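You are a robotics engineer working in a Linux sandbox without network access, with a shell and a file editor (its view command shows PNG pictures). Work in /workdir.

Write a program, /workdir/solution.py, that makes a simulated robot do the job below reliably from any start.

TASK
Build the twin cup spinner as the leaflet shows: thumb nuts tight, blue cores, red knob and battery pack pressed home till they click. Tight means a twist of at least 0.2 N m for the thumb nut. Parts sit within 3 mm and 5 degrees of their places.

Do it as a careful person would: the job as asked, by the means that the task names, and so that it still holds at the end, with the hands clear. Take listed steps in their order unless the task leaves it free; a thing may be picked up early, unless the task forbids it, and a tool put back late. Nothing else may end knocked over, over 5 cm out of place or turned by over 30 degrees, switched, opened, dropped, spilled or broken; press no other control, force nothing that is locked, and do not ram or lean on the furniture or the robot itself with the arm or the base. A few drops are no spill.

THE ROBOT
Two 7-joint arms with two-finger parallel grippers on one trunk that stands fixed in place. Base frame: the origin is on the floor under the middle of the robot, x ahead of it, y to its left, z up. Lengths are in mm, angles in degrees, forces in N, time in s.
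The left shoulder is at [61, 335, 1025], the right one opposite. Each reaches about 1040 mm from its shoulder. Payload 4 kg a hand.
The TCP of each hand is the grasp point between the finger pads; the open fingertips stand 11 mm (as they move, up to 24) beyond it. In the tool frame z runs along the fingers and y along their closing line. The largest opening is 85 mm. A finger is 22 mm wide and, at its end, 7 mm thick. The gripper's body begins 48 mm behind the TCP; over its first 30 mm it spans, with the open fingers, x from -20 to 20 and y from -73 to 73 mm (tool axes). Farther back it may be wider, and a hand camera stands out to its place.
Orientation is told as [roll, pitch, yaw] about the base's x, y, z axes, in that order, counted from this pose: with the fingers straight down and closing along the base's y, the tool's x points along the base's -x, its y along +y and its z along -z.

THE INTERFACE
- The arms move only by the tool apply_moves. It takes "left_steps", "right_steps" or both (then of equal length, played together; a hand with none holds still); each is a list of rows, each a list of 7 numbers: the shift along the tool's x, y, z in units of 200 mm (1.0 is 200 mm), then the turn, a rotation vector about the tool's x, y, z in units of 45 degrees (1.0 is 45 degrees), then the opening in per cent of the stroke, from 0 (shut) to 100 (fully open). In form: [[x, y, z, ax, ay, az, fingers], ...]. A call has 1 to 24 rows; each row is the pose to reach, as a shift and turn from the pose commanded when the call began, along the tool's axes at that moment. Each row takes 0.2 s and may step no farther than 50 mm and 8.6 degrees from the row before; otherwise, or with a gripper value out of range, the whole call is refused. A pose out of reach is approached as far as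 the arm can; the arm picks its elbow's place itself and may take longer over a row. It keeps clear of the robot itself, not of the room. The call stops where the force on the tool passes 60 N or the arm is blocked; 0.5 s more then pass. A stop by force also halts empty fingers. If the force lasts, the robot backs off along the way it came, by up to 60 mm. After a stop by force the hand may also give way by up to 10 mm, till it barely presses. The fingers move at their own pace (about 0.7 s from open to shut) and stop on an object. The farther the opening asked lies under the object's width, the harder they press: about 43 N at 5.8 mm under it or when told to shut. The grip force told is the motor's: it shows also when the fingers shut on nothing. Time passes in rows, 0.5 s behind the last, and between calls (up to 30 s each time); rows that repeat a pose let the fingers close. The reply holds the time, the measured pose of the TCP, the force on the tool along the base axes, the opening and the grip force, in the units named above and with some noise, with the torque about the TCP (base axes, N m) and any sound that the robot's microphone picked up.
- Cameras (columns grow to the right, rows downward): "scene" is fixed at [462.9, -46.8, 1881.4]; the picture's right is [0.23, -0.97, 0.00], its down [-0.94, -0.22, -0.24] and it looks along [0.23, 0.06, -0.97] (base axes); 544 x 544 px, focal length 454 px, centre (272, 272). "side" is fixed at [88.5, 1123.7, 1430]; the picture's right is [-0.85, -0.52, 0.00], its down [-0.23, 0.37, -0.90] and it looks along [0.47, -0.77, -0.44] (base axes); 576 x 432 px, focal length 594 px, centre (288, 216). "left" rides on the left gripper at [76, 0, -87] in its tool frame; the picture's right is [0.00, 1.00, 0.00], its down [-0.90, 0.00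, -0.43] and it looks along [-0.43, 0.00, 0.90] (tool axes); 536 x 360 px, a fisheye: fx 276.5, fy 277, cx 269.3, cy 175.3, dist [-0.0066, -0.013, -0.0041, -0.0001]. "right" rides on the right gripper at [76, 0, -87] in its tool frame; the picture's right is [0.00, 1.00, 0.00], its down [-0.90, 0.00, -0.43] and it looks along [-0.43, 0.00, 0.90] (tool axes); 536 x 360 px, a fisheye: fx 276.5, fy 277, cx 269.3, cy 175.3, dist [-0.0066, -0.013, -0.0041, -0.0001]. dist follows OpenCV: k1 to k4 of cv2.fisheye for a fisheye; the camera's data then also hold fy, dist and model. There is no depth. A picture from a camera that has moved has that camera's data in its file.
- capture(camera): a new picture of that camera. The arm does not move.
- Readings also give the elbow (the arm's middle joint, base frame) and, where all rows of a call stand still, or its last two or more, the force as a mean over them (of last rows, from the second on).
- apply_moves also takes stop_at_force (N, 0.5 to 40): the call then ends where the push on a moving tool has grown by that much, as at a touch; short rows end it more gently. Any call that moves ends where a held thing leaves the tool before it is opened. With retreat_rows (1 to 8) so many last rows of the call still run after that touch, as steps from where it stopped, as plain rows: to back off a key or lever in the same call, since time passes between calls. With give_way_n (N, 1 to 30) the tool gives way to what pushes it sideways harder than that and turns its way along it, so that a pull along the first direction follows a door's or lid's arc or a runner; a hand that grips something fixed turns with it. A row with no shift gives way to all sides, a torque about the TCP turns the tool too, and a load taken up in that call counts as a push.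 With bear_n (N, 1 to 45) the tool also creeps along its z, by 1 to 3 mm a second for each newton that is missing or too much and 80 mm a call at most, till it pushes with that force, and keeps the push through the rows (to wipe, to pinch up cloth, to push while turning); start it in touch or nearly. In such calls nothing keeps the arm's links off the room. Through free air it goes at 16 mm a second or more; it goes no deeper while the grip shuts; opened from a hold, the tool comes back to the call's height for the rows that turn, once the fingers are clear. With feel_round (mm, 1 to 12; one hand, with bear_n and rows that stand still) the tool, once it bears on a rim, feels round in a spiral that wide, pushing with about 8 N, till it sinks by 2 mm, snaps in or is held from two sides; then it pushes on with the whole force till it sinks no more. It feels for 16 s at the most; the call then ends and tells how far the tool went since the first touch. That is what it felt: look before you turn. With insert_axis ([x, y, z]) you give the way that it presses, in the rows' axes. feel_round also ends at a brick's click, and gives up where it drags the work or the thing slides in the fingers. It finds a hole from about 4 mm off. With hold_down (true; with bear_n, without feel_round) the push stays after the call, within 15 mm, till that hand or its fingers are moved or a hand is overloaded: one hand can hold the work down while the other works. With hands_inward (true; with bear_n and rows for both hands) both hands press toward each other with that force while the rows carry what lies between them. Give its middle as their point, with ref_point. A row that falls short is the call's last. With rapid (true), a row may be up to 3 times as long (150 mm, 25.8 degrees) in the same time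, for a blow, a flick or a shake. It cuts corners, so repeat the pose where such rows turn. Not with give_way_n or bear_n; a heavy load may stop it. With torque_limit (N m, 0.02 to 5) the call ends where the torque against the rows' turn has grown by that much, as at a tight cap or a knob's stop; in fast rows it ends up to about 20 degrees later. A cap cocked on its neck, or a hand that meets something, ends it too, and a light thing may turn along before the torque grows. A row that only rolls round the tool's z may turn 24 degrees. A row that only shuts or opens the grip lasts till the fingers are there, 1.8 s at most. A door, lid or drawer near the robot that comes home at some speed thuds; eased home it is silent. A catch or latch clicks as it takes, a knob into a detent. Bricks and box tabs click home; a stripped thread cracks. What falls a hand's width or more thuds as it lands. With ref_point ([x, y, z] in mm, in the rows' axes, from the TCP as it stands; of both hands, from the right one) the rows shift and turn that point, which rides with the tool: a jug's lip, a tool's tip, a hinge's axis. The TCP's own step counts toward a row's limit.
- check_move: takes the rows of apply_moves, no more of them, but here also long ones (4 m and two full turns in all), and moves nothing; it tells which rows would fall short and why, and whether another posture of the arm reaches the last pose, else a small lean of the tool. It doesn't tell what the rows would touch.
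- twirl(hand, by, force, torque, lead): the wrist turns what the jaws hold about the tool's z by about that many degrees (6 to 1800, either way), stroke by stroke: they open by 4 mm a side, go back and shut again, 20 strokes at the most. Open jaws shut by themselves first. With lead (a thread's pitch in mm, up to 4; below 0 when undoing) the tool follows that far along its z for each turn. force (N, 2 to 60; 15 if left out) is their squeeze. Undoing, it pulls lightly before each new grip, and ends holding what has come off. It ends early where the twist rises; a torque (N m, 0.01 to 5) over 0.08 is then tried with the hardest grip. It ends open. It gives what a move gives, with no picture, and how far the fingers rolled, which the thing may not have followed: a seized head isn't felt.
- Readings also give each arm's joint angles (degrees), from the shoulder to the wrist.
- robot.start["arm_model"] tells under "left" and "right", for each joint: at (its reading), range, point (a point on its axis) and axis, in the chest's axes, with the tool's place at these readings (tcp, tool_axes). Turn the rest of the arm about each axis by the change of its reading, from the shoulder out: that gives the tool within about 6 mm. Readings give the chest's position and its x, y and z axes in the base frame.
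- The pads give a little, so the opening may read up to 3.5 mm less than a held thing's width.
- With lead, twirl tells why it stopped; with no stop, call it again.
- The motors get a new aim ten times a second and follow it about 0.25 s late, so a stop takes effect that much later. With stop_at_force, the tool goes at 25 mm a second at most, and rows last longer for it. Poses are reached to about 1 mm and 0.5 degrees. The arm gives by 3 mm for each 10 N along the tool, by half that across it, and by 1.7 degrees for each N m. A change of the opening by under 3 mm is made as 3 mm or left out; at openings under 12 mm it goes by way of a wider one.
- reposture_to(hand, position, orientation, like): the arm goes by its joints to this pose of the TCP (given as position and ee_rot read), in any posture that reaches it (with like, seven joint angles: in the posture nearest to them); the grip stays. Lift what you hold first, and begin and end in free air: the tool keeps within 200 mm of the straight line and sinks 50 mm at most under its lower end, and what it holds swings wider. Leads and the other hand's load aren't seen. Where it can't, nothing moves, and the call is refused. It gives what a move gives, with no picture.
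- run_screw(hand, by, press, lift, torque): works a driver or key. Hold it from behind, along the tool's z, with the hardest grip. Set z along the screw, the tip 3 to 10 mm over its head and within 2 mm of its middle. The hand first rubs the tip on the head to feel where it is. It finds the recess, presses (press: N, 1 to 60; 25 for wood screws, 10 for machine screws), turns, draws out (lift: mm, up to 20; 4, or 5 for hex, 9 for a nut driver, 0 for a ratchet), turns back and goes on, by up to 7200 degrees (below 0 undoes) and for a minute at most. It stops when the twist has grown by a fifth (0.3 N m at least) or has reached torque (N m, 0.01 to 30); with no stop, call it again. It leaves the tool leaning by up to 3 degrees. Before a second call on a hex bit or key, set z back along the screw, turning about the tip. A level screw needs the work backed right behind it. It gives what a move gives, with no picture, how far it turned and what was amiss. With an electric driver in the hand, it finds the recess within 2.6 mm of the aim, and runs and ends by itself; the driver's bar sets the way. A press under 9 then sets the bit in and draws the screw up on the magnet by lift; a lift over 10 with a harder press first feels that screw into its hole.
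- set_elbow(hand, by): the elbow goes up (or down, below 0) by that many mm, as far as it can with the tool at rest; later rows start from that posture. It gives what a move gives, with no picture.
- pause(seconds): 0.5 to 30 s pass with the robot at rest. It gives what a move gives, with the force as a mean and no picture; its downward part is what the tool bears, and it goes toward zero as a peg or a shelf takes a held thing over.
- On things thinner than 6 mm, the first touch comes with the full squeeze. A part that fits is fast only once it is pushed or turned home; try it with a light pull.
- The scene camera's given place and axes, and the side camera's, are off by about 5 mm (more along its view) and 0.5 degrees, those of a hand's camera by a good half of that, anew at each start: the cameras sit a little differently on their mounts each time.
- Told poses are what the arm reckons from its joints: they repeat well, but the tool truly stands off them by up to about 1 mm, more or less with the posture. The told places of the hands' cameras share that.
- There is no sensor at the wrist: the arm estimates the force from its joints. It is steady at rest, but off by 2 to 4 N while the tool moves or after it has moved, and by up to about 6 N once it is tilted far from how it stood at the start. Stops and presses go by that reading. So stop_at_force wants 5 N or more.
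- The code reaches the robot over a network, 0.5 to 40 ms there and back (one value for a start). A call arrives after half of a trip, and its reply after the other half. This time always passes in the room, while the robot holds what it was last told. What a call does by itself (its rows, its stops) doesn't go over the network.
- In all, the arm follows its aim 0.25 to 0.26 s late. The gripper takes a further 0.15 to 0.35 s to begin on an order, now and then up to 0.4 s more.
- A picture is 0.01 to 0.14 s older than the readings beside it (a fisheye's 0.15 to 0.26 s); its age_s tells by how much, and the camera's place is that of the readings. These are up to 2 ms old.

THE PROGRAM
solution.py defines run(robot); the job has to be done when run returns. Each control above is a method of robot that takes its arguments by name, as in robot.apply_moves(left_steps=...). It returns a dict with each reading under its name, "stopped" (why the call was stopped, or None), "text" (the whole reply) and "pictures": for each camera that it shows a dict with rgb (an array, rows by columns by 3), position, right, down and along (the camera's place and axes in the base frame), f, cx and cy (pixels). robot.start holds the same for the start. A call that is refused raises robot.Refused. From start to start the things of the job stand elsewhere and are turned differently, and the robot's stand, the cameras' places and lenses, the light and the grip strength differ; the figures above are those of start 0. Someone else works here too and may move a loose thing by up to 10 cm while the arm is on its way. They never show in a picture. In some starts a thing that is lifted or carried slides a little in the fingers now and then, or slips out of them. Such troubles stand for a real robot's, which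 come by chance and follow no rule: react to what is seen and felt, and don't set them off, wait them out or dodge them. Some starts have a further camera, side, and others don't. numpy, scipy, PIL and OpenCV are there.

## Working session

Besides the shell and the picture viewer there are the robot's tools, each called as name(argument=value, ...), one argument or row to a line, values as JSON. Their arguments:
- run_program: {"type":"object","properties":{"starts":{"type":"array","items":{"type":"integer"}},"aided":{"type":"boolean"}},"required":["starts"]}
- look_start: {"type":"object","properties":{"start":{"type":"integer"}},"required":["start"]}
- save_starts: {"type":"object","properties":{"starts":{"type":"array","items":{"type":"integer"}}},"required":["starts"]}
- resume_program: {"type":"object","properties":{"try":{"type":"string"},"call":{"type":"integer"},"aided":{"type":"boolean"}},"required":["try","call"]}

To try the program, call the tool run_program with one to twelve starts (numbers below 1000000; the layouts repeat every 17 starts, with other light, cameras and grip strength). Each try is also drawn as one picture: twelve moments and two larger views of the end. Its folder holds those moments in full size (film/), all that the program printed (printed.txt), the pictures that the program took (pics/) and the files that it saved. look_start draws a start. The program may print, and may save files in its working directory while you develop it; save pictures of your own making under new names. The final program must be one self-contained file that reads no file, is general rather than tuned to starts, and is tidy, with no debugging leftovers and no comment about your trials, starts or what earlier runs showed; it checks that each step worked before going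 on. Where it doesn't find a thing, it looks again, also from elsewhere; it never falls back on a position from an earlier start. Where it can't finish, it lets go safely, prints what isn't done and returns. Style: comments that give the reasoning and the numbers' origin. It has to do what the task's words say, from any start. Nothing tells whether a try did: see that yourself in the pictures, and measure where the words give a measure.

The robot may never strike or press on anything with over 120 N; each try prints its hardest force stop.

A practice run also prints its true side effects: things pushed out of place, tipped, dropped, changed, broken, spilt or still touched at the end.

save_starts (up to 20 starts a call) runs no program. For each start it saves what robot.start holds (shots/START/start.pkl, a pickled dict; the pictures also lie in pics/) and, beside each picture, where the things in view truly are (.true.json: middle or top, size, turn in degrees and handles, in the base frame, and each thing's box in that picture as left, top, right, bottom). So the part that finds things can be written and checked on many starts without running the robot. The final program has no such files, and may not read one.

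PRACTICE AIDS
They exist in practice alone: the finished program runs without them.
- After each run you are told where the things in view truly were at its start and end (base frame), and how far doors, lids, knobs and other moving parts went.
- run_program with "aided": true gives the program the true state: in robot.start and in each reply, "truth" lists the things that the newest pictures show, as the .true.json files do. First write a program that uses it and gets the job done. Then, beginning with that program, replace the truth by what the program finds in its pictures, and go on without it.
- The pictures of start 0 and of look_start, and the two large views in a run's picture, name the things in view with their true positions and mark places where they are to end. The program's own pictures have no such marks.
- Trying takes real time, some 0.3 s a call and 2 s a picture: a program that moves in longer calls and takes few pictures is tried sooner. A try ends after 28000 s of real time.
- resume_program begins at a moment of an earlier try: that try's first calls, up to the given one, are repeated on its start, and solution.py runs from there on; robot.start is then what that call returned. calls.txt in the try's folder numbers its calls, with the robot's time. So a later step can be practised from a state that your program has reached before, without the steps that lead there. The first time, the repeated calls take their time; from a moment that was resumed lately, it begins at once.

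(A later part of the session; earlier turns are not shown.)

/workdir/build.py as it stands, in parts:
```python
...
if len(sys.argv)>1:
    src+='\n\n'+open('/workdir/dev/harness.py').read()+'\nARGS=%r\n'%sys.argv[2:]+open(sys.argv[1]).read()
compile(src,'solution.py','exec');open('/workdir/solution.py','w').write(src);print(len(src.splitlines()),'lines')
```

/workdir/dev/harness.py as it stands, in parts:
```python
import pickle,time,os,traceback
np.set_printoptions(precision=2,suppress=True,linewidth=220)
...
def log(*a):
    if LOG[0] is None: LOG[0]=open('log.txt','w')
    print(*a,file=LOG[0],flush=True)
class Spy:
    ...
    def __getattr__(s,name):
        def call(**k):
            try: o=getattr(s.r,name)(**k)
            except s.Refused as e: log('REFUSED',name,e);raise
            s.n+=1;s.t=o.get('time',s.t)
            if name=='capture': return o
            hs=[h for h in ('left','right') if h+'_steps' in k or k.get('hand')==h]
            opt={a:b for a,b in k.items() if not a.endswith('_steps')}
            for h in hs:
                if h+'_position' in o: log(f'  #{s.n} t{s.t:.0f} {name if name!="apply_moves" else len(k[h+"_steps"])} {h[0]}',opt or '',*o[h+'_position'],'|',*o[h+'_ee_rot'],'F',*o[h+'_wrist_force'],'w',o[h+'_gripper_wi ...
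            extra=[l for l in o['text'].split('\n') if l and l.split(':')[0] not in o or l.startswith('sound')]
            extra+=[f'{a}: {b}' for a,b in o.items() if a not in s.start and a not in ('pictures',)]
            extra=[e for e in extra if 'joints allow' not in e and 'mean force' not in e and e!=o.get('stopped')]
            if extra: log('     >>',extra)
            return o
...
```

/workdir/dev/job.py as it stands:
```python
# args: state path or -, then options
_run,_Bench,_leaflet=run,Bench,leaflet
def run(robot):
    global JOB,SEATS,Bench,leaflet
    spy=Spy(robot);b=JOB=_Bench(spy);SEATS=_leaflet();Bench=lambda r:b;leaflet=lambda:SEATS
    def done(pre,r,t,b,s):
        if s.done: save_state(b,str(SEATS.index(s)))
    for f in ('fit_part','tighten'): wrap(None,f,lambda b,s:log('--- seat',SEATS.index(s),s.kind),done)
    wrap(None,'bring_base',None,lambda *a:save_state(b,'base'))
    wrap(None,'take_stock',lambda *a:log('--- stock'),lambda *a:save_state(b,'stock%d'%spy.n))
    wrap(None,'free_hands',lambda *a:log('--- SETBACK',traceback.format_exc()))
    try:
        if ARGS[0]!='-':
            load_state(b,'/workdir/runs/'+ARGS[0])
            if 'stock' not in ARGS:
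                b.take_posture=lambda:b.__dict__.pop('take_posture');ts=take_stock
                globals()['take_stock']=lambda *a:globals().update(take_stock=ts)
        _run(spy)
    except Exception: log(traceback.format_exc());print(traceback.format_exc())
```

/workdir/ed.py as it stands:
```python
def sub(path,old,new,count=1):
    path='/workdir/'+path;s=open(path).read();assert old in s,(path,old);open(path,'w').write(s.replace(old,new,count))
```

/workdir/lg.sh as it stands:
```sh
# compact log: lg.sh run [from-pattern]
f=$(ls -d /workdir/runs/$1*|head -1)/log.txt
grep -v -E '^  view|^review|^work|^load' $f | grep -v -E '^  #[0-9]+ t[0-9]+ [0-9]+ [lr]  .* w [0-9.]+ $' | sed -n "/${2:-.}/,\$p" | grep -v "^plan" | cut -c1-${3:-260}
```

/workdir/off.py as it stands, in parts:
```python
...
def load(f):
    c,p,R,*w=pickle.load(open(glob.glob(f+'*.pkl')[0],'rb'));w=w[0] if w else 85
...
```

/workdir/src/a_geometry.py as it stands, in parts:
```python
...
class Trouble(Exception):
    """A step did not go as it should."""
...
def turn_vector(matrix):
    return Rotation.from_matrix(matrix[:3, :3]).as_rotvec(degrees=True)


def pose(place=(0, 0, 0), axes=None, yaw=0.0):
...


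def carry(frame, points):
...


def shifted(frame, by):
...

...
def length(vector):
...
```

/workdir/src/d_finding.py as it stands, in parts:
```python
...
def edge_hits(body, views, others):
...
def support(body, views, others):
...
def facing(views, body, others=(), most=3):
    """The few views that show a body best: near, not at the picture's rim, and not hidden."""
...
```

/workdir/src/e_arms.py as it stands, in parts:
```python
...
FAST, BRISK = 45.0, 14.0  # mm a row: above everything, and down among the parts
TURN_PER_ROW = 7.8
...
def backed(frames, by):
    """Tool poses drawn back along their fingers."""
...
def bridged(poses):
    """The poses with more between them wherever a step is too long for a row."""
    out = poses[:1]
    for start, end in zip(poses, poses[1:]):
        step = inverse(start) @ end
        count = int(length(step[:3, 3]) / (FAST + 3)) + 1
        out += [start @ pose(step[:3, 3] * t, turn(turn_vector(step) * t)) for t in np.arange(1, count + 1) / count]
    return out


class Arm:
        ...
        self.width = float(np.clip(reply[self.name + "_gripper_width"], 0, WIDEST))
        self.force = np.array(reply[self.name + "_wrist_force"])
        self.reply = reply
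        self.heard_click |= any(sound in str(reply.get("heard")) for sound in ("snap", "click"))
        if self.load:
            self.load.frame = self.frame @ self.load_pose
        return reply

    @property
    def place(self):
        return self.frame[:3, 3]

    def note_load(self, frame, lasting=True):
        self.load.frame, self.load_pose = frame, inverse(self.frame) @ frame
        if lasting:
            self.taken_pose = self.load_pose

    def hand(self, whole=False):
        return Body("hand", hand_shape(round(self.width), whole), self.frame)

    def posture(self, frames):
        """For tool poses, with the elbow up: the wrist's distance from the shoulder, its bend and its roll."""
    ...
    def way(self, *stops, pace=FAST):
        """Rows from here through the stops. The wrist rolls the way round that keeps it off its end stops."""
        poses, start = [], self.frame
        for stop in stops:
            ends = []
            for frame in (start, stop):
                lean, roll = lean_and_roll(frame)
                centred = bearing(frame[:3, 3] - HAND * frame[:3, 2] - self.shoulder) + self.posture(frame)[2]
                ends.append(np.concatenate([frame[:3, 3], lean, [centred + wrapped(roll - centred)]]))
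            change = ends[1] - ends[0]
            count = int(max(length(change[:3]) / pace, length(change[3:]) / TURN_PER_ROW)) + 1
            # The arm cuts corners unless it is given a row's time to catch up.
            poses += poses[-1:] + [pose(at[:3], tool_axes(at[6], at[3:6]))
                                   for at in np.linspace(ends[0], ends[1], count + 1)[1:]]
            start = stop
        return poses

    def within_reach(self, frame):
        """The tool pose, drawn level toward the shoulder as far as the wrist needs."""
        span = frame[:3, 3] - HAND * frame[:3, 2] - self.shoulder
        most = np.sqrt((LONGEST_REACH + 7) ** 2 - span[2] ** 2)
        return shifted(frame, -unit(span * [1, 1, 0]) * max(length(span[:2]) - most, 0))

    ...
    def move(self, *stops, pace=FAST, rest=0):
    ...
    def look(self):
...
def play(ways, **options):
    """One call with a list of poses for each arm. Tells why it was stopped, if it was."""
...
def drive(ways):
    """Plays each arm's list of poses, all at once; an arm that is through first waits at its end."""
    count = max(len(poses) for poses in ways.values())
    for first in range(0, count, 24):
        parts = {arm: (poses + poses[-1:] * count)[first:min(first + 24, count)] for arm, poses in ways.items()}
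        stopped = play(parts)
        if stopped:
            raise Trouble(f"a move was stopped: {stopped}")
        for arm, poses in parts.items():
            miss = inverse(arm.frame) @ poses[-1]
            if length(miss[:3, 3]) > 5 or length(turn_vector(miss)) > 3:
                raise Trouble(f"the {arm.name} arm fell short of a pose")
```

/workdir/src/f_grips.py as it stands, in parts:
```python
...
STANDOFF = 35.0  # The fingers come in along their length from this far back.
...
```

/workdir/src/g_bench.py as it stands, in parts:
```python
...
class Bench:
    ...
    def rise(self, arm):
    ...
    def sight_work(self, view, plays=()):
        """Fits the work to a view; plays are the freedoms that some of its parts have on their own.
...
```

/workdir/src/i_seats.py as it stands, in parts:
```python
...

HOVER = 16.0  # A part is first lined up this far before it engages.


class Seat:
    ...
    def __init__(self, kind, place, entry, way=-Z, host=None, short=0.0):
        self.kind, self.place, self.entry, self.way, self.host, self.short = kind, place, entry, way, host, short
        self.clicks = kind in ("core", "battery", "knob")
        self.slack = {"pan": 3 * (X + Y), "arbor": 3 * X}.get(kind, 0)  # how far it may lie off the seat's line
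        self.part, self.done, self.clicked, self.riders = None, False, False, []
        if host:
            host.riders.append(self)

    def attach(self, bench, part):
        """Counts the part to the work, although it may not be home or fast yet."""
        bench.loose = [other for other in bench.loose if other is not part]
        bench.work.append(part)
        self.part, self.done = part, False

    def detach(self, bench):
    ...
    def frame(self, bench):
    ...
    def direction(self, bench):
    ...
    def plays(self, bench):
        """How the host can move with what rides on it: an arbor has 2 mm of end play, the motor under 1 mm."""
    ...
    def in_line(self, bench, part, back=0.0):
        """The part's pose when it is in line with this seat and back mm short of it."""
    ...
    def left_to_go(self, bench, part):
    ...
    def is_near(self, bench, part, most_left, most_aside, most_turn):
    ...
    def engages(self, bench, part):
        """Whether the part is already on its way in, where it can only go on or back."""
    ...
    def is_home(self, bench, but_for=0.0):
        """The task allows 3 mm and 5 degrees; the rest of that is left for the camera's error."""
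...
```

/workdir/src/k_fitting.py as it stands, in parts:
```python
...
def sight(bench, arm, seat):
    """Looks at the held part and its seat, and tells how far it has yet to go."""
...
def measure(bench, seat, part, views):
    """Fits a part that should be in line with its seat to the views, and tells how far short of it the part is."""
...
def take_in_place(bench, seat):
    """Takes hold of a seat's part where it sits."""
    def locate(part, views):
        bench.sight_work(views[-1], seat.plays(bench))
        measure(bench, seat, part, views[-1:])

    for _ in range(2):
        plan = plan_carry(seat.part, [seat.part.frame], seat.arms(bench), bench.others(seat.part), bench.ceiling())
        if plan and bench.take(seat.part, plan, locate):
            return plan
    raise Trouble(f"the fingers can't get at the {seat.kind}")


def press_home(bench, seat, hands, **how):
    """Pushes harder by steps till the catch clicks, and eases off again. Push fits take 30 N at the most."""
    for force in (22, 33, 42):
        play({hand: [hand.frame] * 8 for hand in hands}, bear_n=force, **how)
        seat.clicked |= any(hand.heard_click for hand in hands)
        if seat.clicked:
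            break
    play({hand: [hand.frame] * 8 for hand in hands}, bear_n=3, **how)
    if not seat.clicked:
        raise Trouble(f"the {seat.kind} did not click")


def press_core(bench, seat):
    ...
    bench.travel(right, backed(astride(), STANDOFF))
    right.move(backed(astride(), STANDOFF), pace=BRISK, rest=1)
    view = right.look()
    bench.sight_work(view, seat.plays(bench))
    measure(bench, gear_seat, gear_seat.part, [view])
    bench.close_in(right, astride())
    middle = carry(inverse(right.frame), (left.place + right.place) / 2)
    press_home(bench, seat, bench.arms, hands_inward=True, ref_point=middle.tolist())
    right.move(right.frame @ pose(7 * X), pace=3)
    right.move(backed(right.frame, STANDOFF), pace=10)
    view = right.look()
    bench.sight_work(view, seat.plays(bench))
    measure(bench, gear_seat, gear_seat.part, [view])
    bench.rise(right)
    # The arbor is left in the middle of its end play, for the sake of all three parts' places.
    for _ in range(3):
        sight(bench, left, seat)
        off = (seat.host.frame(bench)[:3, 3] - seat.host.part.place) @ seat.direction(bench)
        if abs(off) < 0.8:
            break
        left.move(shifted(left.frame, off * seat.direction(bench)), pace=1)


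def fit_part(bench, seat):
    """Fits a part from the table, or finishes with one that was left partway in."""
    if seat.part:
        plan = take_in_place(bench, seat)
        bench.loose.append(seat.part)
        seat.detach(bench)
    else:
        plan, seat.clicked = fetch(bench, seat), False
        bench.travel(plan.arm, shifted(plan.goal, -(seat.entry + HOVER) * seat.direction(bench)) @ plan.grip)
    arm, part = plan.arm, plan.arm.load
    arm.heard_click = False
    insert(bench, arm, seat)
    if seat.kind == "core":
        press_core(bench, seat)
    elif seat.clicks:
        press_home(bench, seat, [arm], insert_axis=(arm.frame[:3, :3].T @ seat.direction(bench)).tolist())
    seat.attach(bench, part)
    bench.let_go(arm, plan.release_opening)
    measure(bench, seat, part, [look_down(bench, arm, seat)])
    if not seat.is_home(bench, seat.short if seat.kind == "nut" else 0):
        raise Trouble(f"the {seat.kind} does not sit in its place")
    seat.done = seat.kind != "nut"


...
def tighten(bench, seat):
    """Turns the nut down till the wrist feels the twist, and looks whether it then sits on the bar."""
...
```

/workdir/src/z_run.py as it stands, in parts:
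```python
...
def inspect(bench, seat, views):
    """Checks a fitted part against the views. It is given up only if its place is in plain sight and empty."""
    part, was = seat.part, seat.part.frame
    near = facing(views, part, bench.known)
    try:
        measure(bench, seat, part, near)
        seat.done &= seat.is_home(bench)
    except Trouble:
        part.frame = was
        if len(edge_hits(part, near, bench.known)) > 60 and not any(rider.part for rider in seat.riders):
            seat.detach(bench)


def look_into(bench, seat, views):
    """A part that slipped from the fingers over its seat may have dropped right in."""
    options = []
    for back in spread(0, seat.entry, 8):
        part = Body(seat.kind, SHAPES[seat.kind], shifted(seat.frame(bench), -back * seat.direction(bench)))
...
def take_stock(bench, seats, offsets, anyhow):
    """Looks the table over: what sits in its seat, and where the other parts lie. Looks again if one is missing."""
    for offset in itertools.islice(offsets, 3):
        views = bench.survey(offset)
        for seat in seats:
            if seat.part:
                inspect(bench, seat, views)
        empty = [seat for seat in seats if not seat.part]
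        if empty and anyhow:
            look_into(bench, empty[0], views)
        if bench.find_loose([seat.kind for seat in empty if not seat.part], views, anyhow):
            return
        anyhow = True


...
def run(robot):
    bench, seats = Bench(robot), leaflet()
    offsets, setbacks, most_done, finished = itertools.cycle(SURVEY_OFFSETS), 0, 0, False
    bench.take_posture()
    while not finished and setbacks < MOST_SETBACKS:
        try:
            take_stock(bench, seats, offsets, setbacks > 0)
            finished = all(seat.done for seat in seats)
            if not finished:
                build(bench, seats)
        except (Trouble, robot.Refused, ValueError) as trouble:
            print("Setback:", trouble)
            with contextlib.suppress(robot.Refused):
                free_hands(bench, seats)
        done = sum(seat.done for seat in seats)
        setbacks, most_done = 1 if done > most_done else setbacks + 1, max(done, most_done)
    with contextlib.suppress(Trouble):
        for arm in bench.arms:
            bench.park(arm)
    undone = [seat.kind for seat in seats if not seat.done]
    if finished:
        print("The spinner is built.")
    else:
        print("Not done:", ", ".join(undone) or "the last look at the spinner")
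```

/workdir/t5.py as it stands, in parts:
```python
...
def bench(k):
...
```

```bash
cd /workdir && cat > /tmp/e1.py <<'EOF'
from ed import sub
sub('src/e_arms.py','''        count = int(length(step[:3, 3]) / (FAST + 3)) + 1
''','''        count = int(max(length(step[:3, 3]) / (FAST + 1), length(turn_vector(step)) / (TURN_PER_ROW + 0.2))) + 1
''')
sub('src/e_arms.py','''            start = stop
        return poses
''','''            start = stop
        return bridged([self.frame] + poses)[1:]
''')
sub('src/k_fitting.py','''    play({hand: [hand.frame] * 8 for hand in hands}, bear_n=3, **how)
    if not seat.clicked:''','''    for _ in range(2):
        if not play({hand: [hand.frame] * 8 for hand in hands}, bear_n=3, **how):
            break
    if not seat.clicked:''')
sub('src/k_fitting.py','''    right.move(right.frame @ pose(7 * X), pace=3)
    right.move(backed(right.frame, STANDOFF), pace=10)
    view = right.look()
    bench.sight_work(view, seat.plays(bench))
    measure(bench, gear_seat, gear_seat.part, [view])
    bench.rise(right)
    # The arbor is left in the middle of its end play, for the sake of all three parts' places.
    for _ in range(3):
        sight(bench, left, seat)
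        off = (seat.host.frame(bench)[:3, 3] - seat.host.part.place) @ seat.direction(bench)
        if abs(off) < 0.8:
            break
        left.move(shifted(left.frame, off * seat.direction(bench)), pace=1)
''','''    right.opening = 44
    right.move(right.frame @ pose(7 * X), pace=3)
    right.move(backed(right.frame, STANDOFF), pace=10)
    bench.rise(right)
    # Arbor, gear and core are one piece now. It is left in the middle of its end play, for all three parts' sake.
    way = seat.direction(bench)
    for _ in range(2):
        sight(bench, left, seat)
        off = (carry(seat.host.frame(bench), seat.place) - left.load.place) @ way
        if abs(off) > 0.7:
            left.move(shifted(left.frame, np.clip(off, -2, 2) * way), pace=1)
        seat.host.part.frame = shifted(seat.host.part.frame, -seat.left_to_go(bench, left.load) * way)
        gear_seat.part.frame = gear_seat.in_line(bench, gear_seat.part)
        if abs(off) < 1.5:
            break
''')
sub('src/k_fitting.py','''    if not seat.is_home(bench, seat.short if seat.kind == "nut" else 0):''','''    # A nut has yet to be turned down, and a click tells more than a picture does.
    if not seat.is_home(bench, seat.short if seat.kind == "nut" else 1.5 * seat.clicks):''')
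sub('src/i_seats.py','''        self.part, self.done, self.clicked, self.riders = None, False, False, []''',
'''        self.part, self.done, self.clicked, self.riders, self.tries = None, False, False, [], 0''')
sub('src/i_seats.py','''    def attach(self, bench, part):''','''    @property
    def is_open(self):
        """Whether it is still to be worked on. A part that sits in it and can't be set right is left at last."""
        return not self.done and not (self.part and self.tries >= MOST_TRIES)

    def attach(self, bench, part):''')
sub('src/i_seats.py','''HOVER = 16.0  # A part is first lined up this far before it engages.
''','''HOVER = 16.0  # A part is first lined up this far before it engages.
MOST_TRIES = 3
''')
sub('src/z_run.py','''    part, was = seat.part, seat.part.frame
    near = facing(views, part, bench.known)
    try:
        measure(bench, seat, part, near)
        seat.done &= seat.is_home(bench)
    except Trouble:
        part.frame = was
        if len(edge_hits(part, near, bench.known)) > 60 and not any(rider.part for rider in seat.riders):
            seat.detach(bench)
''','''    part, was = seat.part, seat.part.frame
    near = facing(views, part, bench.known)
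    in_sight = len(edge_hits(part, near, bench.known)) > 60
    try:
        measure(bench, seat, part, near)
        # From this far, a half hidden part's height is good to 3 mm only.
        if in_sight and support(part, near, bench.known) > 0.6 and not seat.is_near(bench, part, 5, 4, 6):
            seat.done = False
        else:
            part.frame = was
    except Trouble:
        part.frame = was
        if in_sight and not any(rider.part for rider in seat.riders):
            seat.detach(bench)
''')
sub('src/z_run.py','''    for seat in seats:
        if not seat.done and not (seat.kind == "nut" and seat.part and seat.is_home(bench, seat.short)):
            fit_part(bench, seat)
        if not seat.done:
            tighten(bench, seat)
''','''    for seat in (seat for seat in seats if seat.is_open):
        seat.tries = seat.tries + 1 if seat.part else 0
        if not (seat.kind == "nut" and seat.part and seat.is_home(bench, seat.short)):
            fit_part(bench, seat)
        if not seat.done:
            tighten(bench, seat)
''')
sub('src/z_run.py','''            finished = all(seat.done for seat in seats)
''','''            finished = not any(seat.is_open for seat in seats)
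''')
sub('src/z_run.py','''    if finished:
        print("The spinner is built.")''','''    if finished and not undone:
        print("The spinner is built.")''')
sub('dev/harness.py',"opt={a:b for a,b in k.items() if not a.endswith('_steps')}","opt=' '.join(f'{a}={b}' for a,b in k.items() if not a.endswith('_steps') and not isinstance(b,list) and a!='hand').replace('stop_at_force','stop')")
sub('dev/job.py',"log('--- SETBACK',traceback.format_exc())","log('--- SETBACK',sys.exc_info()[1],'@',' '.join(f.name for f in traceback.extract_tb(sys.exc_info()[2]) if f.name not in ('g','run')))")
sub('dev/harness.py',"import pickle,time,os,traceback","import pickle,time,os,traceback,sys")
EOF
PYTHONPATH=. python3 /tmp/e1.py && python3 build.py dev/job.py 022_start0/state_11.pkl
```

```text
2411 lines
```

resume_program(
  try="022_start0",
  call=431,
)

```text
start 0: the program ran to its end; ended at 1501 s after 317 calls; force stops 0; side effects: none; picture: runs/031_start0/film.png
truly, at the start (base frame, mm): spinner base middle [718.0, 40.0, 790.0], turned -89.0 degrees; pink drip pan middle [645.0, 444.0, 757.0], turned -92.0 degrees; bearing block middle [752.0, -177.0, 778.0], turned -90.0 degrees; clamp bar middle [752.0, -277.0, 762.0], turned -90.0 degrees; white arbor middle [798.0, 374.0, 771.0], turned -111.0 degrees; yellow gear middle [617.0, -184.0, 796.0], turned 92.0 degrees; pink drip pan middle [641.0, 314.0, 757.0], turned -92.0 degrees; bearing block middle [752.0, -227.0, 778.0], turned -90.0 degrees; clamp bar middle [752.0, -324.0, 762.0], turned -90.0 degrees; white arbor middle [853.0, 372.0, 771.0], turned -111.0 degrees; yellow gear middle [617.0, -249.0, 796.0], turned 92.0 degrees; spinner motor middle [617.0, -361.0, 791.0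], turned -90.0 degrees; gear guard middle [754.0, -382.0, 801.0], turned -90.0 degrees; blue cup core middle [725.0, 437.0, 792.0], turned 114.0 degrees; blue cup core middle [721.0, 317.0, 792.0], turned 112.0 degrees; thumb nut middle [581.0, 471.0, 755.0], turned -92.0 degrees
truly, at the end (base frame, mm): spinner base middle [601.0, 30.0, 790.0], turned -91.0 degrees; pink drip pan middle [558.0, 134.0, 765.0], turned -91.0 degrees; bearing block middle [601.0, 64.0, 786.0], turned -91.0 degrees; clamp bar middle [601.0, 65.0, 820.0], turned -91.0 degrees; white arbor middle [556.0, 53.0, 808.0], turned -1.0 degrees; yellow gear middle [645.0, -46.0, 807.0], turned -5.0 degrees; pink drip pan middle [648.0, 132.0, 765.0], turned -91.0 degrees; bearing block middle [599.0, -16.0, 786.0], turned -91.0 degrees; clamp bar middle [600.0, -15.0, 820.0], turned -91.0 degrees; white arbor middle [646.0, 52.0, 808.0], turned -1.0 degrees; yellow gear middle [555.0, -45.0, 807.0], turned -4.0 degrees; spinner motor middle [599.0, -70.0, 799.0], turned -91.0 degrees; gear guard middle [599.0, -46.0, 809.0], turned -91.0 degrees; blue cup core middle [557.0, 155.0, 808.0], turned 0.0 degrees; blue cup core middle [648.0, 153.0, 808.0], turned 0.0 degrees; thumb nut middle [676.0, -17.0, 831.0], turned -155.0 degrees
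Setback: the gear does not sit in its place
Setback: the right arm fell short of a pose
The spinner is built.
```

View /workdir/runs/031_start0/film.png

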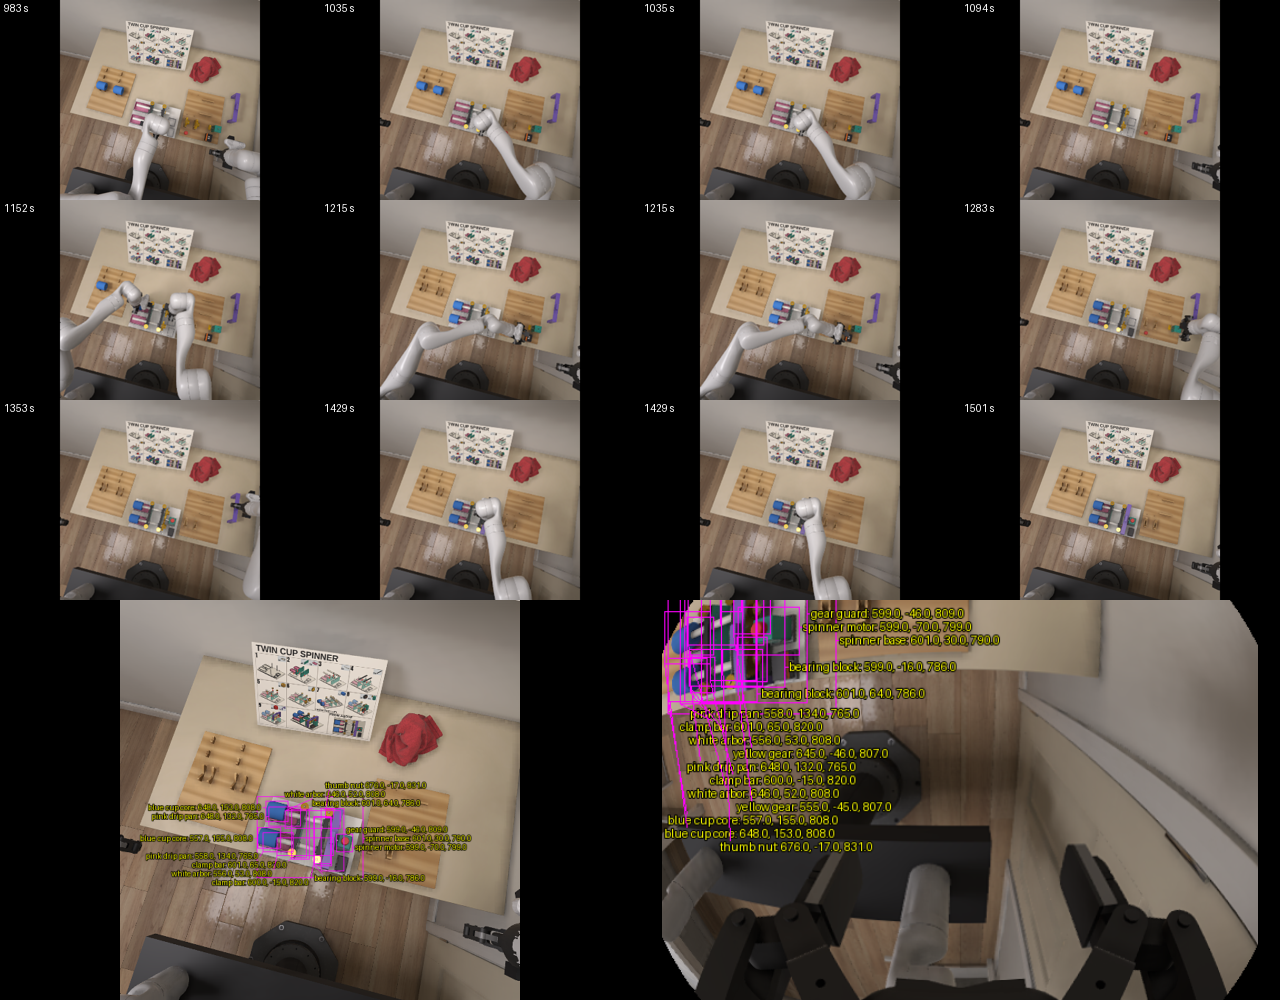

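```bash
cd /workdir && sh lg.sh 031 . 170 | awk '/^--- stock/{s=1} /^--- (seat|SETB)/{s=0} !(s&&/^measure/)' | head -210
```

```text
--- seat 12 gear
  #437 t994 6 r stop=10 618.2 -180.7 808.6 | -0.1 0.3 -90.2 F -1.3 -0.3 0.5 w 76.4 
sight gear left 42.90 [-0.    0.05 -1.65] [-0.    0.01  0.57] host [-0.9  -0.31 -0.07] [-0.    0.05 -0.28]
sight gear left 33.92 [0.   0.17 0.28] [-0.    0.14  0.01] host [-0.31 -0.35 -0.06] [ 0.    0.05 -0.31]
  #447 t1008 20 r stop=8 644.9 -40.4 821.0 | 0.2 -0.2 -91.4 F -1.0 -2.3 -1.2 w 62.3 stopped in row 15 (right hand): FORCE; 
measure gear left -0.82 [-0.   -0.05  0.08] [-0.    0.04 -0.02] 0.44/65
sight gear left -0.82 [-0.   -0.05  0.08] [-0.    0.04 -0.02] host [-0.74 -0.18  0.01] [-0.   -0.01 -0.16]
measure gear left -0.93 [-0.    0.08  0.05] [-0.    0.13 -0.05] 0.67/93
=== STATE 12 call 452 t 1013 real 74
--- seat 13 gear
  #457 t1019 6 r stop=10 619.4 -243.8 808.2 | 0.0 0.0 -89.2 F 0.2 0.3 -0.9 w 76.8 
sight gear left 41.57 [-0.    1.62  0.67] [ 0.   -0.36 -0.16] host [ 0.71 -0.14 -0.03] [-0.    0.08 -0.24]
sight gear left 33.84 [ 0.   -0.15  0.28] [-0.    0.25  0.42] host [ 0.71 -0.18 -0.04] [-0.    0.12 -0.3 ]
  #467 t1035 21 r stop=8 555.0 -38.1 819.7 | -0.4 0.2 -91.2 F -0.5 -1.3 -1.0 w 61.9 stopped in row 16 (right hand): FORCE; 
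measure gear left 1.01 [-0.    0.25  0.  ] [ 0.    0.01 -0.19] 0.51/53
sight gear left 1.01 [-0.    0.25  0.  ] [ 0.    0.01 -0.19] host [-0.63 -0.02  0.07] [-0.    0.06 -0.23]
measure gear left 2.10 [ 0.    0.27 -0.04] [-0.    0.05  0.12] 0.65/103
TROUBLE in fit_part the gear does not sit in its place
--- SETBACK the gear does not sit in its place @ build fit_part
  #475 t1047 reposture_to l  439.9 400.4 1175.0 | 0.1 0.2 179.9 F 0.5 1.5 -1.0 w 85.1 
  #476 t1048 reposture_to r  440.3 -400.2 1174.8 | 0.1 -0.1 179.9 F 0.0 -0.1 -0.6 w 85.1 
--- stock
TROUBLE in measure the core is not seen in its place
TROUBLE in measure the core is not seen in its place
TROUBLE in measure the core is not seen in its place
TROUBLE in measure the core is not seen in its place
TROUBLE in measure the core is not seen in its place
TROUBLE in measure the core is not seen in its place
TROUBLE in measure the core is not seen in its place
survey 0s base [601.1  29.7 756.3] y-91.0 t0.0 
   core [720.76 287.2  791.57] y-91.6 t0.0 
   core [724.21 407.25 791.83] y-91.9 t0.0 
   guard [ 781.53 -467.11  740.89] y89.6 t0.4 
   motor [ 617.94 -376.99  748.21] y-90.1 t0.0 
   battery [ 555.13 -360.46  764.96] y36.9 t90.4 
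   knob [ 552.1  -194.46  748.15] y159.5 t0.0
=== STATE stock501 call 501 t 1075 real 239
--- seat 13 gear
measure gear left 2.23 [0.   0.29 0.13] [0.   0.02 0.02] 0.70/207
measure gear left 2.23 [0.   0.26 0.14] [-0.    0.07  0.08] 0.69/207
  #507 t1102 7 l stop=10 554.4 -42.4 819.5 | 0.4 -9.9 89.4 F 0.9 1.9 -0.4 w 76.4 
  #509 t1106 13 l stop=8 554.2 -42.2 819.5 | 0.7 -9.7 89.4 F -0.7 0.6 -0.9 w 61.6 stopped in row 6 (left hand): FORCE; 
measure gear left 0.03 [ 0.   -0.29 -0.03] [-0.   -0.02  0.05] 0.62/171
sight gear left 0.03 [ 0.   -0.29 -0.03] [-0.   -0.02  0.05] host [-0.67 -0.2   0.03] [ 0.   -0.21  0.18]
measure gear left 0.01 [ 0.   -0.18  0.02] [ 0.    0.05 -0.04] 0.69/207
=== STATE 13 call 514 t 1110 real 299
--- seat 14 core
  #519 t1118 6 l stop=10 720.5 315.2 804.0 | 0.2 0.1 88.1 F -1.2 3.4 0.3 w 70.3 
sight core left 57.56 [-0.    0.08 -1.56] [ 0.   -0.48  0.33] host [-1.32 -0.05  0.04] [ 0.   -0.06  0.29]
sight core left 49.17 [-0.    0.28  0.19] [ 0.    0.12 -0.6 ] host [-0.7  -0.15  0.03] [ 0.   -0.03  0.32]
  #529 t1134 24 l stop=8 648.2 152.3 821.2 | 0.3 -0.3 89.4 F 1.8 3.3 -0.6 w 55.9 stopped in row 20 (left hand): FORCE; 
measure core left -0.01 [ 0.    0.43 -0.79] [0.   0.18 0.29] 0.76/156
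sight core left -0.01 [ 0.    0.43 -0.79] [0.   0.18 0.29] host [-0.74  0.09  0.14] [0.   0.06 0.11]
measure gear left -0.84 [0.   0.1  0.07] [ 0.   -0.04  0.03] 0.68/142
  #534 t1142 6 r stop=10 644.5 -60.2 826.9 | -0.2 -4.9 89.2 F -0.6 -1.0 -0.6 w 34.6 
  #535 t1144 8 l bear_n=22 hands_inward=True 648.6 151.1 822.0 | 0.5 -1.2 89.5 F -1.4 24.0 3.3 w 55.9 
  #535 t1144 8 r bear_n=22 hands_inward=True 645.0 -56.3 827.2 | 0.3 -3.7 88.5 F -5.9 -20.5 4.7 w 35.3 
     >> ['heard: snap']
  #536 t1147 8 l bear_n=3 hands_inward=True 647.4 151.0 821.2 | 0.4 -0.5 89.3 F -0.9 3.9 -1.5 w 55.9 
  #536 t1147 8 r bear_n=3 hands_inward=True 644.7 -57.0 827.3 | 0.0 -5.1 89.0 F -0.1 -3.0 -0.2 w 34.6 
measure core left 0.68 [-0.   -0.08 -0.53] [-0.   -0.01 -0.01] 0.76/146
sight core left 0.68 [-0.   -0.08 -0.53] [-0.   -0.01 -0.01] host [1.33 0.1  0.2 ] [-0.    0.04  0.2 ]
measure core left 0.04 [ 0.   -0.08 -0.59] [ 0.    0.07 -0.04] 0.87/187
=== STATE 14 call 544 t 1154 real 433
--- seat 15 core
  #550 t1164 6 l stop=10 724.6 434.8 803.0 | -0.4 -0.1 88.1 F 1.2 0.7 0.5 w 70.3 
sight core left 58.06 [ 0.    0.84 -0.16] [ 0.   -0.08  0.08] host [-0.41 -0.09  0.07] [ 0.   -0.32  0.42]
sight core left 49.50 [ 0.   -0.42  0.46] [ 0.   -0.17  0.18] host [-0.34 -0.14  0.07] [-0.   -0.29  0.41]
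  #560 t1180 23 l stop=8 556.9 153.9 819.5 | 0.0 -0.7 89.7 F -1.4 3.2 0.6 w 55.9 stopped in row 19 (left hand): FORCE; 
measure core left 0.45 [ 0.    0.31 -0.83] [-0.    0.5   0.25] 0.75/152
sight core left 0.45 [ 0.    0.31 -0.83] [-0.    0.5   0.25] host [-0.36 -0.1   0.12] [ 0.   -0.25  0.37]
measure gear left -0.05 [ 0.   -0.1  -0.06] [ 0.    0.04 -0.03] 0.71/151
  #565 t1188 6 r stop=10 554.6 -59.0 827.0 | 0.4 -5.1 88.9 F -0.4 -1.6 0.2 w 34.6 
  #566 t1191 8 l bear_n=22 hands_inward=True 558.2 152.4 820.3 | 0.1 -1.1 89.4 F -1.0 23.5 2.5 w 55.5 
  #566 t1191 8 r bear_n=22 hands_inward=True 555.6 -54.8 828.1 | 0.6 -3.9 88.3 F -4.4 -17.9 6.0 w 35.0 
     >> ['heard: snap']
  #567 t1193 8 l bear_n=3 hands_inward=True 556.6 152.6 819.4 | -0.1 -0.5 89.4 F 0.7 4.2 0.6 w 55.5 
  #567 t1193 8 r bear_n=3 hands_inward=True 554.9 -55.6 827.4 | 0.3 -5.2 88.6 F -0.6 -1.6 0.3 w 34.6 
measure core left 0.61 [ 0.   -0.08 -0.44] [ 0.   -0.06 -0.16] 0.74/152
sight core left 0.61 [ 0.   -0.08 -0.44] [ 0.   -0.06 -0.16] host [ 1.26 -0.16  0.07] [-0.   -0.23  0.5 ]
measure core left -0.00 [ 0.   -0.07 -0.41] [-0.    0.02 -0.14] 0.87/187
=== STATE 15 call 575 t 1200 real 554
--- seat 16 battery
  #581 t1216 6 l stop=10 556.1 -325.9 778.3 | 0.2 44.7 88.1 F 2.9 0.7 0.6 w 54.3 
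  #589 t1234 11 l stop=6 687.3 -193.0 783.1 | 0.0 -44.9 0.1 F -1.5 2.8 -0.2 w 47.9 stopped in row 11 (left hand): FORCE; 
  #599 t1252 6 r stop=10 701.9 -192.9 784.7 | 0.0 0.1 179.7 F -1.3 -1.1 -0.1 w 61.9 
sight battery left 25.06 [ 0.52 -1.02  0.  ] [0.34 0.09 0.19]
sight battery left 19.62 [-0.1   0.46  0.  ] [-0.25 -0.11  0.29]
  #609 t1267 10 r stop=8 531.8 -94.8 799.2 | -0.1 0.0 -90.9 F -0.8 -0.5 -3.3 w 47.9 stopped in row 8 (right hand): FORCE; 
measure battery left 5.39 [ 0.05 -0.    0.  ] [-0.08  0.15  0.15] 0.76/71
sight battery left 5.39 [ 0.05 -0.    0.  ] [-0.08  0.15  0.15]
  #611 t1270 8 r bear_n=22 531.8 -94.8 793.1 | 0.0 0.0 -90.9 F -10.0 -6.2 20.3 w 47.9 
     >> ['heard: snap']
  #612 t1272 8 r bear_n=3 531.8 -94.8 793.2 | 0.0 0.0 -90.9 F -4.5 -2.8 2.5 w 47.9 
measure battery left -0.86 [0.2  0.05 0.  ] [-0.06  0.09  0.16] 0.80/100
=== STATE 16 call 616 t 1276 real 702
--- seat 17 motor
  #621 t1286 6 r stop=10 617.2 -378.8 818.3 | -0.1 -5.0 89.8 F -0.7 -0.4 -0.5 w 55.9 
sight motor left 32.81 [-0.76  1.13 -0.  ] [-0.06 -0.2   0.14]
sight motor left 25.08 [-0.06 -0.08  0.  ] [ 0.03 -0.22  0.27]
  #631 t1301 13 r stop=8 598.9 -87.4 838.5 | 0.1 -5.1 88.6 F -0.8 -0.6 -1.3 w 42.2 stopped in row 8 (right hand): FORCE; 
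measure motor left 11.54 [ 0.25 -0.4   0.  ] [ 0.13 -0.18 -0.2 ] 0.75/145
sight motor left 11.54 [ 0.25 -0.4   0.  ] [ 0.13 -0.18 -0.2 ]
  #633 t1308 1 r bear_n=9 feel_round=3 598.8 -89.6 826.8 | 0.1 -6.0 88.2 F 0.2 -0.7 -1.7 w 42.2 stopped in row 1 (right hand): it sank and bears again, or is held from tw
     >> ['the right tool went since the first touch: [-0.1, -1.8, -11.5]']
measure motor left -0.42 [0.41 0.27 0.  ] [0.25 0.22 0.01] 0.69/123
sight motor left -0.42 [0.41 0.27 0.  ] [0.25 0.22 0.01]
  #635 t1310 4 r stop=8 599.2 -89.4 826.8 | 0.0 -5.8 88.2 F -0.1 -1.0 -2.2 w 42.2 stopped in row 4 (right hand): FORCE; 
measure motor left -0.39 [0.23 0.41 0.  ] [0.31 0.21 0.12] 0.73/123
sight motor left -0.39 [0.23 0.41 0.  ] [0.31 0.21 0.12]
measure motor left -0.21 [0.13 0.47 0.  ] [ 0.2  -0.11 -0.22] 0.72/176
=== STATE 17 call 640 t 1315 real 793
--- seat 18 knob
  #645 t1325 6 r stop=10 552.5 -194.6 777.4 | 0.1 0.2 149.5 F -0.6 -0.2 -0.6 w 39.1 
sight knob left 26.04 [-0.07  0.78 -0.  ] [ 0.04 -0.03  0.  ] host [ 0.51  0.55 -0.2 ] [ 0.21 -0.11  0.09]
sight knob left 17.10 [ 0.53 -0.68  0.  ] [0.11 0.01 0.  ] host [ 0.62  0.69 -0.19] [ 0.21 -0.11  0.27]
  #655 t1339 11 r stop=8 599.7 -86.5 862.5 | 0.1 0.2 158.5 F -1.4 -0.9 1.5 w 24.7 stopped in row 11 (right hand): FORCE; 
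measure knob left 1.17 [-0.31  0.06 -0.  ] [ 0.01 -0.01  0.  ] 0.70/53
sight knob left 1.17 [-0.31  0.06 -0.  ] [ 0.01 -0.01  0.  ] host [ 0.58  0.65 -0.17] [ 0.21 -0.11  0.56]
  #657 t1342 8 r bear_n=22 599.4 -86.5 861.3 | -0.3 0.4 158.5 F -7.7 -4.4 21.4 w 24.7 
     >> ['heard: snap']
  #658 t1344 8 r bear_n=3 599.3 -86.5 861.4 | -0.2 0.4 158.5 F -1.5 -1.3 2.4 w 24.7 
measure knob left 0.35 [-0.2   0.14  0.  ] [ 0.05 -0.07 -0.  ] 0.80/72
=== STATE 18 call 662 t 1349 real 868
--- seat 19 guard
  #667 t1357 6 r stop=10 777.8 -467.1 855.7 | 0.0 15.0 179.8 F -0.1 -1.0 -0.5 w 27.7 
sight guard left 32.10 [-0.58  0.45 -0.  ] [-0.03  0.13 -0.44]
sight guard left 24.07 [-0.14 -1.13  0.  ] [-0.08  0.07  0.05]
  #677 t1373 11 r stop=8 596.3 -45.0 872.4 | -0.3 15.2 178.9 F -0.7 -3.1 4.7 w 14.1 
measure guard left 0.34 [ 0.08 -0.16  0.  ] [ 0.03  0.13 -0.11] 0.77/62
sight guard left 0.34 [ 0.08 -0.16  0.  ] [ 0.03  0.13 -0.11]
TROUBLE in fit_part the right arm fell short of a pose
--- SETBACK the right arm fell short of a pose @ build fit_part let_go move drive
  #683 t1382 reposture_to l  439.8 400.3 1175.3 | 0.1 0.2 -180.0 F 1.1 1.5 -0.4 w 55.9 
  #684 t1384 reposture_to r  440.1 -400.4 1174.8 | 0.1 -0.1 179.9 F -1.3 -0.5 -0.1 w 20.9 
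--- stock
survey 0s base [601.23  29.99 756.3 ] y-91.1 t0.0
=== STATE stock709 call 709 t 1407 real 990
--- seat 19 guard
measure guard left 0.40 [ 0.11 -0.19  0.  ] [ 0.06  0.11 -0.12] 0.79/173
measure guard left 0.28 [ 0.16 -0.17  0.  ] [ 0.09  0.07 -0.06] 0.79/192
  #714 t1435 6 r stop=10 600.0 -45.1 872.1 | 0.1 -0.4 179.0 F 0.0 -0.3 -0.1 w 27.0 
  #716 t1438 4 r stop=8 600.5 -44.8 872.6 | 0.1 -0.4 179.0 F -1.1 -2.1 1.0 w 14.1 stopped in row 4 (right hand): FORCE; 
measure guard left 0.52 [ 0.2  -0.11  0.  ] [-0.08  0.23  0.1 ] 0.76/80
sight guard left 0.52 [ 0.2  -0.11  0.  ] [-0.08  0.23  0.1 ]
measure guard left 0.66 [0.24 0.1  0.  ] [-0.19  0.08 -0.04] 0.79/174
=== STATE 19 call 721 t 1444 real 1044
--- stock
survey 0s base [601.29  30.06 756.3 ] y-91.0 t0.0
=== STATE stock747 call 747 t 1473 real 1120
```

```bash
cd /workdir && grep -n -A14 '#675 t' runs/031_start0/log.txt | cut -c1-330; grep -A40 '^--- stock' runs/031_start0/log.txt | tail -1; tail -45 runs/031_start0/log.txt | grep -E 'measure|TROUB' ; grep -n 'plan guard' runs/031_start0/log.txt
```

```text
measure gear left -0.41 [ 0.   -0.05 -0.17] [ 0.    0.02 -0.28] 0.47/35
measure pan left 1.99 [ 0.14 -1.05  0.  ] [ 0.01 -0.03 -0.35] 0.68/78
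measure pan left 2.49 [-0.46  0.41  0.  ] [0.01 0.09 0.28] 0.61/39
measure block left 0.58 [-0.47 -0.25  0.  ] [0.02 0.26 0.01] 0.80/52
measure block left 0.12 [0.46 0.06 0.  ] [ 0.01 -0.52  0.  ] 0.74/61
measure arbor left -0.24 [0.7  0.21 0.08] [ 0.   -0.18  0.11] 0.73/112
measure arbor left -0.39 [ 1.3  -0.29 -0.1 ] [-0.   -0.12  0.55] 0.79/95
measure bar left 0.38 [-0.14  0.12  0.  ] [ 0.03  0.08 -0.09] 0.82/114
measure bar left 0.24 [-0.43  0.02  0.  ] [-0.01 -0.03  0.1 ] 0.83/114
measure nut left 0.21 [0.06 0.01 0.  ] [0.02 0.07 0.  ] 0.83/90
measure nut left 0.16 [ 0.06 -0.05  0.  ] [-0.09  0.02 -0.  ] 0.75/39
measure nut left 0.32 [0.2  0.03 0.  ] [-0.    0.04  0.  ] 0.75/82
measure nut left 0.11 [0.22 0.09 0.  ] [-0.03 -0.06 -0.  ] 0.75/91
measure gear left -0.21 [ 0.    0.15 -0.06] [-0.    0.01 -0.05] 0.64/25
measure gear left -0.41 [ 0.   -0.05 -0.17] [ 0.    0.02 -0.28] 0.47/35
measure core left 0.13 [-0.    0.09 -0.36] [ 0.   -0.03  0.08] 0.62/115
measure core left 0.05 [-0.    0.04 -0.43] [-0.    0.12  0.2 ] 0.88/197
measure battery left -0.31 [-0.21 -0.08 -0.  ] [ 0.04  0.08 -0.04] 0.75/85
measure motor left -1.14 [ 0.02  0.36 -0.  ] [-0.11  0.13  0.1 ] 0.70/69
measure knob left 0.18 [-0.02 -0.12  0.  ] [-0.01 -0.04  0.  ] 0.87/76
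measure guard left 0.37 [0.02 0.31 0.  ] [-0.05 -0.01  0.  ] 0.75/124
445:plan guard right cost 1.5 w 13.4 open 27/21 at [ 0.   -1.55 91.7 ] | lean 15 roll -0 far 664 | lean 15 roll -1 far 559 0.0s
530:plan guard right cost 0.5 w 13.4 open 27/21 at [ 0.   0.  91.5] | lean 0 roll -1 far 632 | lean 0 roll -1 far 632 0.0s
```

```bash
cd /workdir && grep -n -A12 '#677 t' runs/031_start0/log.txt | cut -c1-330; sed -n '676,683p' runs/031_start0/calls.txt | cut -c1-400; grep -n -i 'short\|joints allow' -r runs/031_start0/calls.txt | head
```

```text
468:  #677 t1373 11 r stop=8 596.3 -45.0 872.4 | -0.3 15.2 178.9 F -0.7 -3.1 4.7 w 14.1 
469-  view 72 right
470-work [601.38  29.96 756.44] y-91.0 t0.0 moved [ 0.23  0.23 -0.1 ] [ 0.02 -0.    0.  ] 0.82/1272 0.8s
471-load guard moved (tool axes) [-0.21  0.19 -0.08] [-0.11 -0.07  0.13] 0.77/62 0.1s
472-measure guard left 0.34 [ 0.08 -0.16  0.  ] [ 0.03  0.13 -0.11] 0.77/62
473-sight guard left 0.34 [ 0.08 -0.16  0.  ] [ 0.03  0.13 -0.11]
474-  #679 t1375 1 r  596.3 -45.0 872.5 | -0.3 15.1 179.0 F -0.1 -1.9 1.0 w 20.9 
475-  #680 t1377 4 r  585.9 -44.9 901.1 | -0.3 15.1 179.0 F 0.7 -1.9 -0.3 w 20.9 
476-TROUBLE in fit_part the right arm fell short of a pose
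477---- SETBACK the right arm fell short of a pose @ build fit_part let_go move drive
478-  #682 t1381 12 r  440.4 -399.4 1175.9 | 0.0 -0.1 179.9 F 0.0 -0.5 1.0 w 20.9 
479-  #683 t1382 reposture_to l  439.8 400.3 1175.3 | 0.1 0.2 -180.0 F 1.1 1.5 -0.4 w 55.9 
480-  #684 t1384 reposture_to r  440.1 -400.4 1174.8 | 0.1 -0.1 179.9 F -1.3 -0.5 -0.1 w 20.9 
676 1369.8 s apply_moves
677 1372.6 s apply_moves
678 1372.6 s capture
679 1375.3 s apply_moves
680 1376.7 s apply_moves
681 1378.2 s pause
682 1381.1 s apply_moves
683 1382.4 s reposture_to
```

```bash
cd /workdir && cat > /tmp/e2.py <<'EOF'
from ed import sub
sub('src/e_arms.py','''        stopped = play(parts)
        if stopped:
            raise Trouble(f"a move was stopped: {stopped}")
        for arm, poses in parts.items():
            miss = inverse(arm.frame) @ poses[-1]
            if length(miss[:3, 3]) > 5 or length(turn_vector(miss)) > 3:
                raise Trouble(f"the {arm.name} arm fell short of a pose")
''','''        stopped, ends = play(parts), {arm: poses[-1:] * 2 for arm, poses in parts.items()}
        if not stopped and 1 < max(arm.miss(poses[0]) for arm, poses in ends.items()) < 3:
            stopped = play(ends)  # An arm that shifts its elbow on the way arrives late.
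        if stopped:
            raise Trouble(f"a move was stopped: {stopped}")
        if max(arm.miss(poses[0]) for arm, poses in ends.items()) > 1.2:
            raise Trouble("an arm fell short of a pose")
''')
sub('src/e_arms.py','''    def within_reach(self, frame):''','''    def miss(self, frame):
        """How far the tool is from a pose; 1 stands for 4 mm or 2.5 degrees."""
        step = inverse(self.frame) @ frame
        return max(length(step[:3, 3]) / 4, length(turn_vector(step)) / 2.5)

    def within_reach(self, frame):''')
sub('src/k_fitting.py','''    # A nut has yet to be turned down, and a click tells more than a picture does.
    if not seat.is_home(bench, seat.short if seat.kind == "nut" else 1.5 * seat.clicks):''','''    # A nut has yet to be turned down and a gear to be pushed up, and a click tells more than a picture does.
    if not seat.is_home(bench, {"nut": seat.short, "gear": 1.5}.get(seat.kind, 1.5 * seat.clicks)):''')
EOF
PYTHONPATH=. python3 /tmp/e2.py; cat t6.py all.sh t3.py
```

```text
# dry run of the whole plan on the surveyed layouts
from t5 import *
import t5
QUIET=[True]
def dry(k):
    b=bench(k);vs,_=cached(k);b.clutter=find_clutter(vs,b.known);b.set_base(home_of_base(b));out=[f'== {k} home y {b.base[1,3]:.0f}']
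    t5.log=lambda *a:None
    for s in leaflet():
        t=time.process_time();line=s.kind
        try:
            for _ in range(5):
                part,plan,final=next_carry(b,s);f=lambda g:'%.0f/%.0f'%(length(lean_and_roll(g)[0]),lean_and_roll(g)[1])
                line+=f' [{"" if final else part.kind+"->"+str(plan.goal[:3,3].round())} {plan.arm.name[0]} c{plan.cost:.1f} w{plan.width:.0f} {f(part.frame@plan.grip)} {f(plan.goal@plan.grip)}]'
                part.frame=plan.goal;plan.arm.frame=plan.goal@plan.grip
                if final: b.loose.remove(part);b.work.append(part);s.part=part;break
        except Trouble as e:
            line+=' TROUBLE '+str(e);s.part=Body(s.kind,SHAPES[s.kind],s.frame(b));b.work.append(s.part)
        out.append(line+' %.0fs'%(time.process_time()-t))
    print(*[l for l in out if '-v' in sys.argv or '==' in l or '->' in l or 'TROUBLE' in l or max(map(float,re.findall(r' c(-?[0-9.]+)',l)))>5],sep='\n',flush=True)
import re
if __name__=='__main__':
    for k in sys.argv[1:]:
        if k!='-v': dry(int(k))
export OMP_NUM_THREADS=1 OPENBLAS_NUM_THREADS=1
python3 $1 0 1 2 3 4 5 6 7 8 > v/o1.txt 2>&1 & python3 $1 9 10 11 12 13 14 15 16 > v/o2.txt 2>&1; wait; cat v/o1.txt v/o2.txt
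from off import *
from truth import truth
import sys,time
def rundir(k): return glob.glob(f'/workdir/runs/00[89]_start{k}')[0] if k<13 else f'/workdir/runs/010_start{k}'
def survey(k):
    V=[[load(f'{rundir(k)}/v{n:03d}') for n in ns] for ns in (range(1,7),range(7,13))]
    for vs in V:
        cast=np.median(np.vstack([v.table_hues() for v in vs]),axis=0)-TABLE_TINT
        m=Freedom([2.5,2.5,2.5,.3,.3,.3],vs,[v.frame for v in vs]);pp=[(v,Body('fingers',pad_edges(85.1),v.hand.frame)) for v in vs]
        search(pp,m,[7,7,6,0,0,0],[]);fit(pp,[m],[])
        for v in vs: v.cast=cast
    vs=V[0]+V[1];table=find_table(vs);work,s=find_base(vs,table);trays=find_boards('tray',2,vs,table)
    known=[table]+work+trays
    M=calibrate(V,[work]+[[t] for t in trays],known)
    pickle.dump(([(v.frame,v.cast) for v in vs],[(b.kind,b.frame) for b in known],M),open(f'v/cal{k}.pkl','wb'))
    return vs,known,s,M
def cached(k):
    vs=[load(f'{rundir(k)}/v{n:03d}') for n in range(1,13)];a,b,M=pickle.load(open(f'/workdir/v/cal{k}.pkl','rb'))
    for v,(f,c) in zip(vs,a): v.frame,v.cast=f,c
    return vs,[Body(k,SHAPES.get(k) or blocks(([0,-900,-40],[700,900,0])),f) for k,f in b]
if __name__=='__main__':
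  for k in map(int,sys.argv[1:]):
    t=time.time();vs,known,s,M=survey(k);T=[x for x in truth(k) if 'base' in x['name']][0]
    print(k,'front',known[0].place[0],'base err',known[1].place[:2]-T['centre'][:2],round(wrapped(bearing(known[1].frame[:3,0])-T['yaw']),1),'%.2f'%s,[(*b.place[:2].round().tolist(),round(bearing(b.frame[:3,0])),round(support(b,facing(vs,b,most=6),known),2).item()) for b in known[3:]],'%.0fs'%(time.time()-t))
```

```bash
cd /workdir && time sh all.sh t6.py 2>&1 | cut -c1-200; nproc
```

```text
Still running in the background as job /tmp/bash_jobs.1000/e2ff62a45488 (pid 6307).
```

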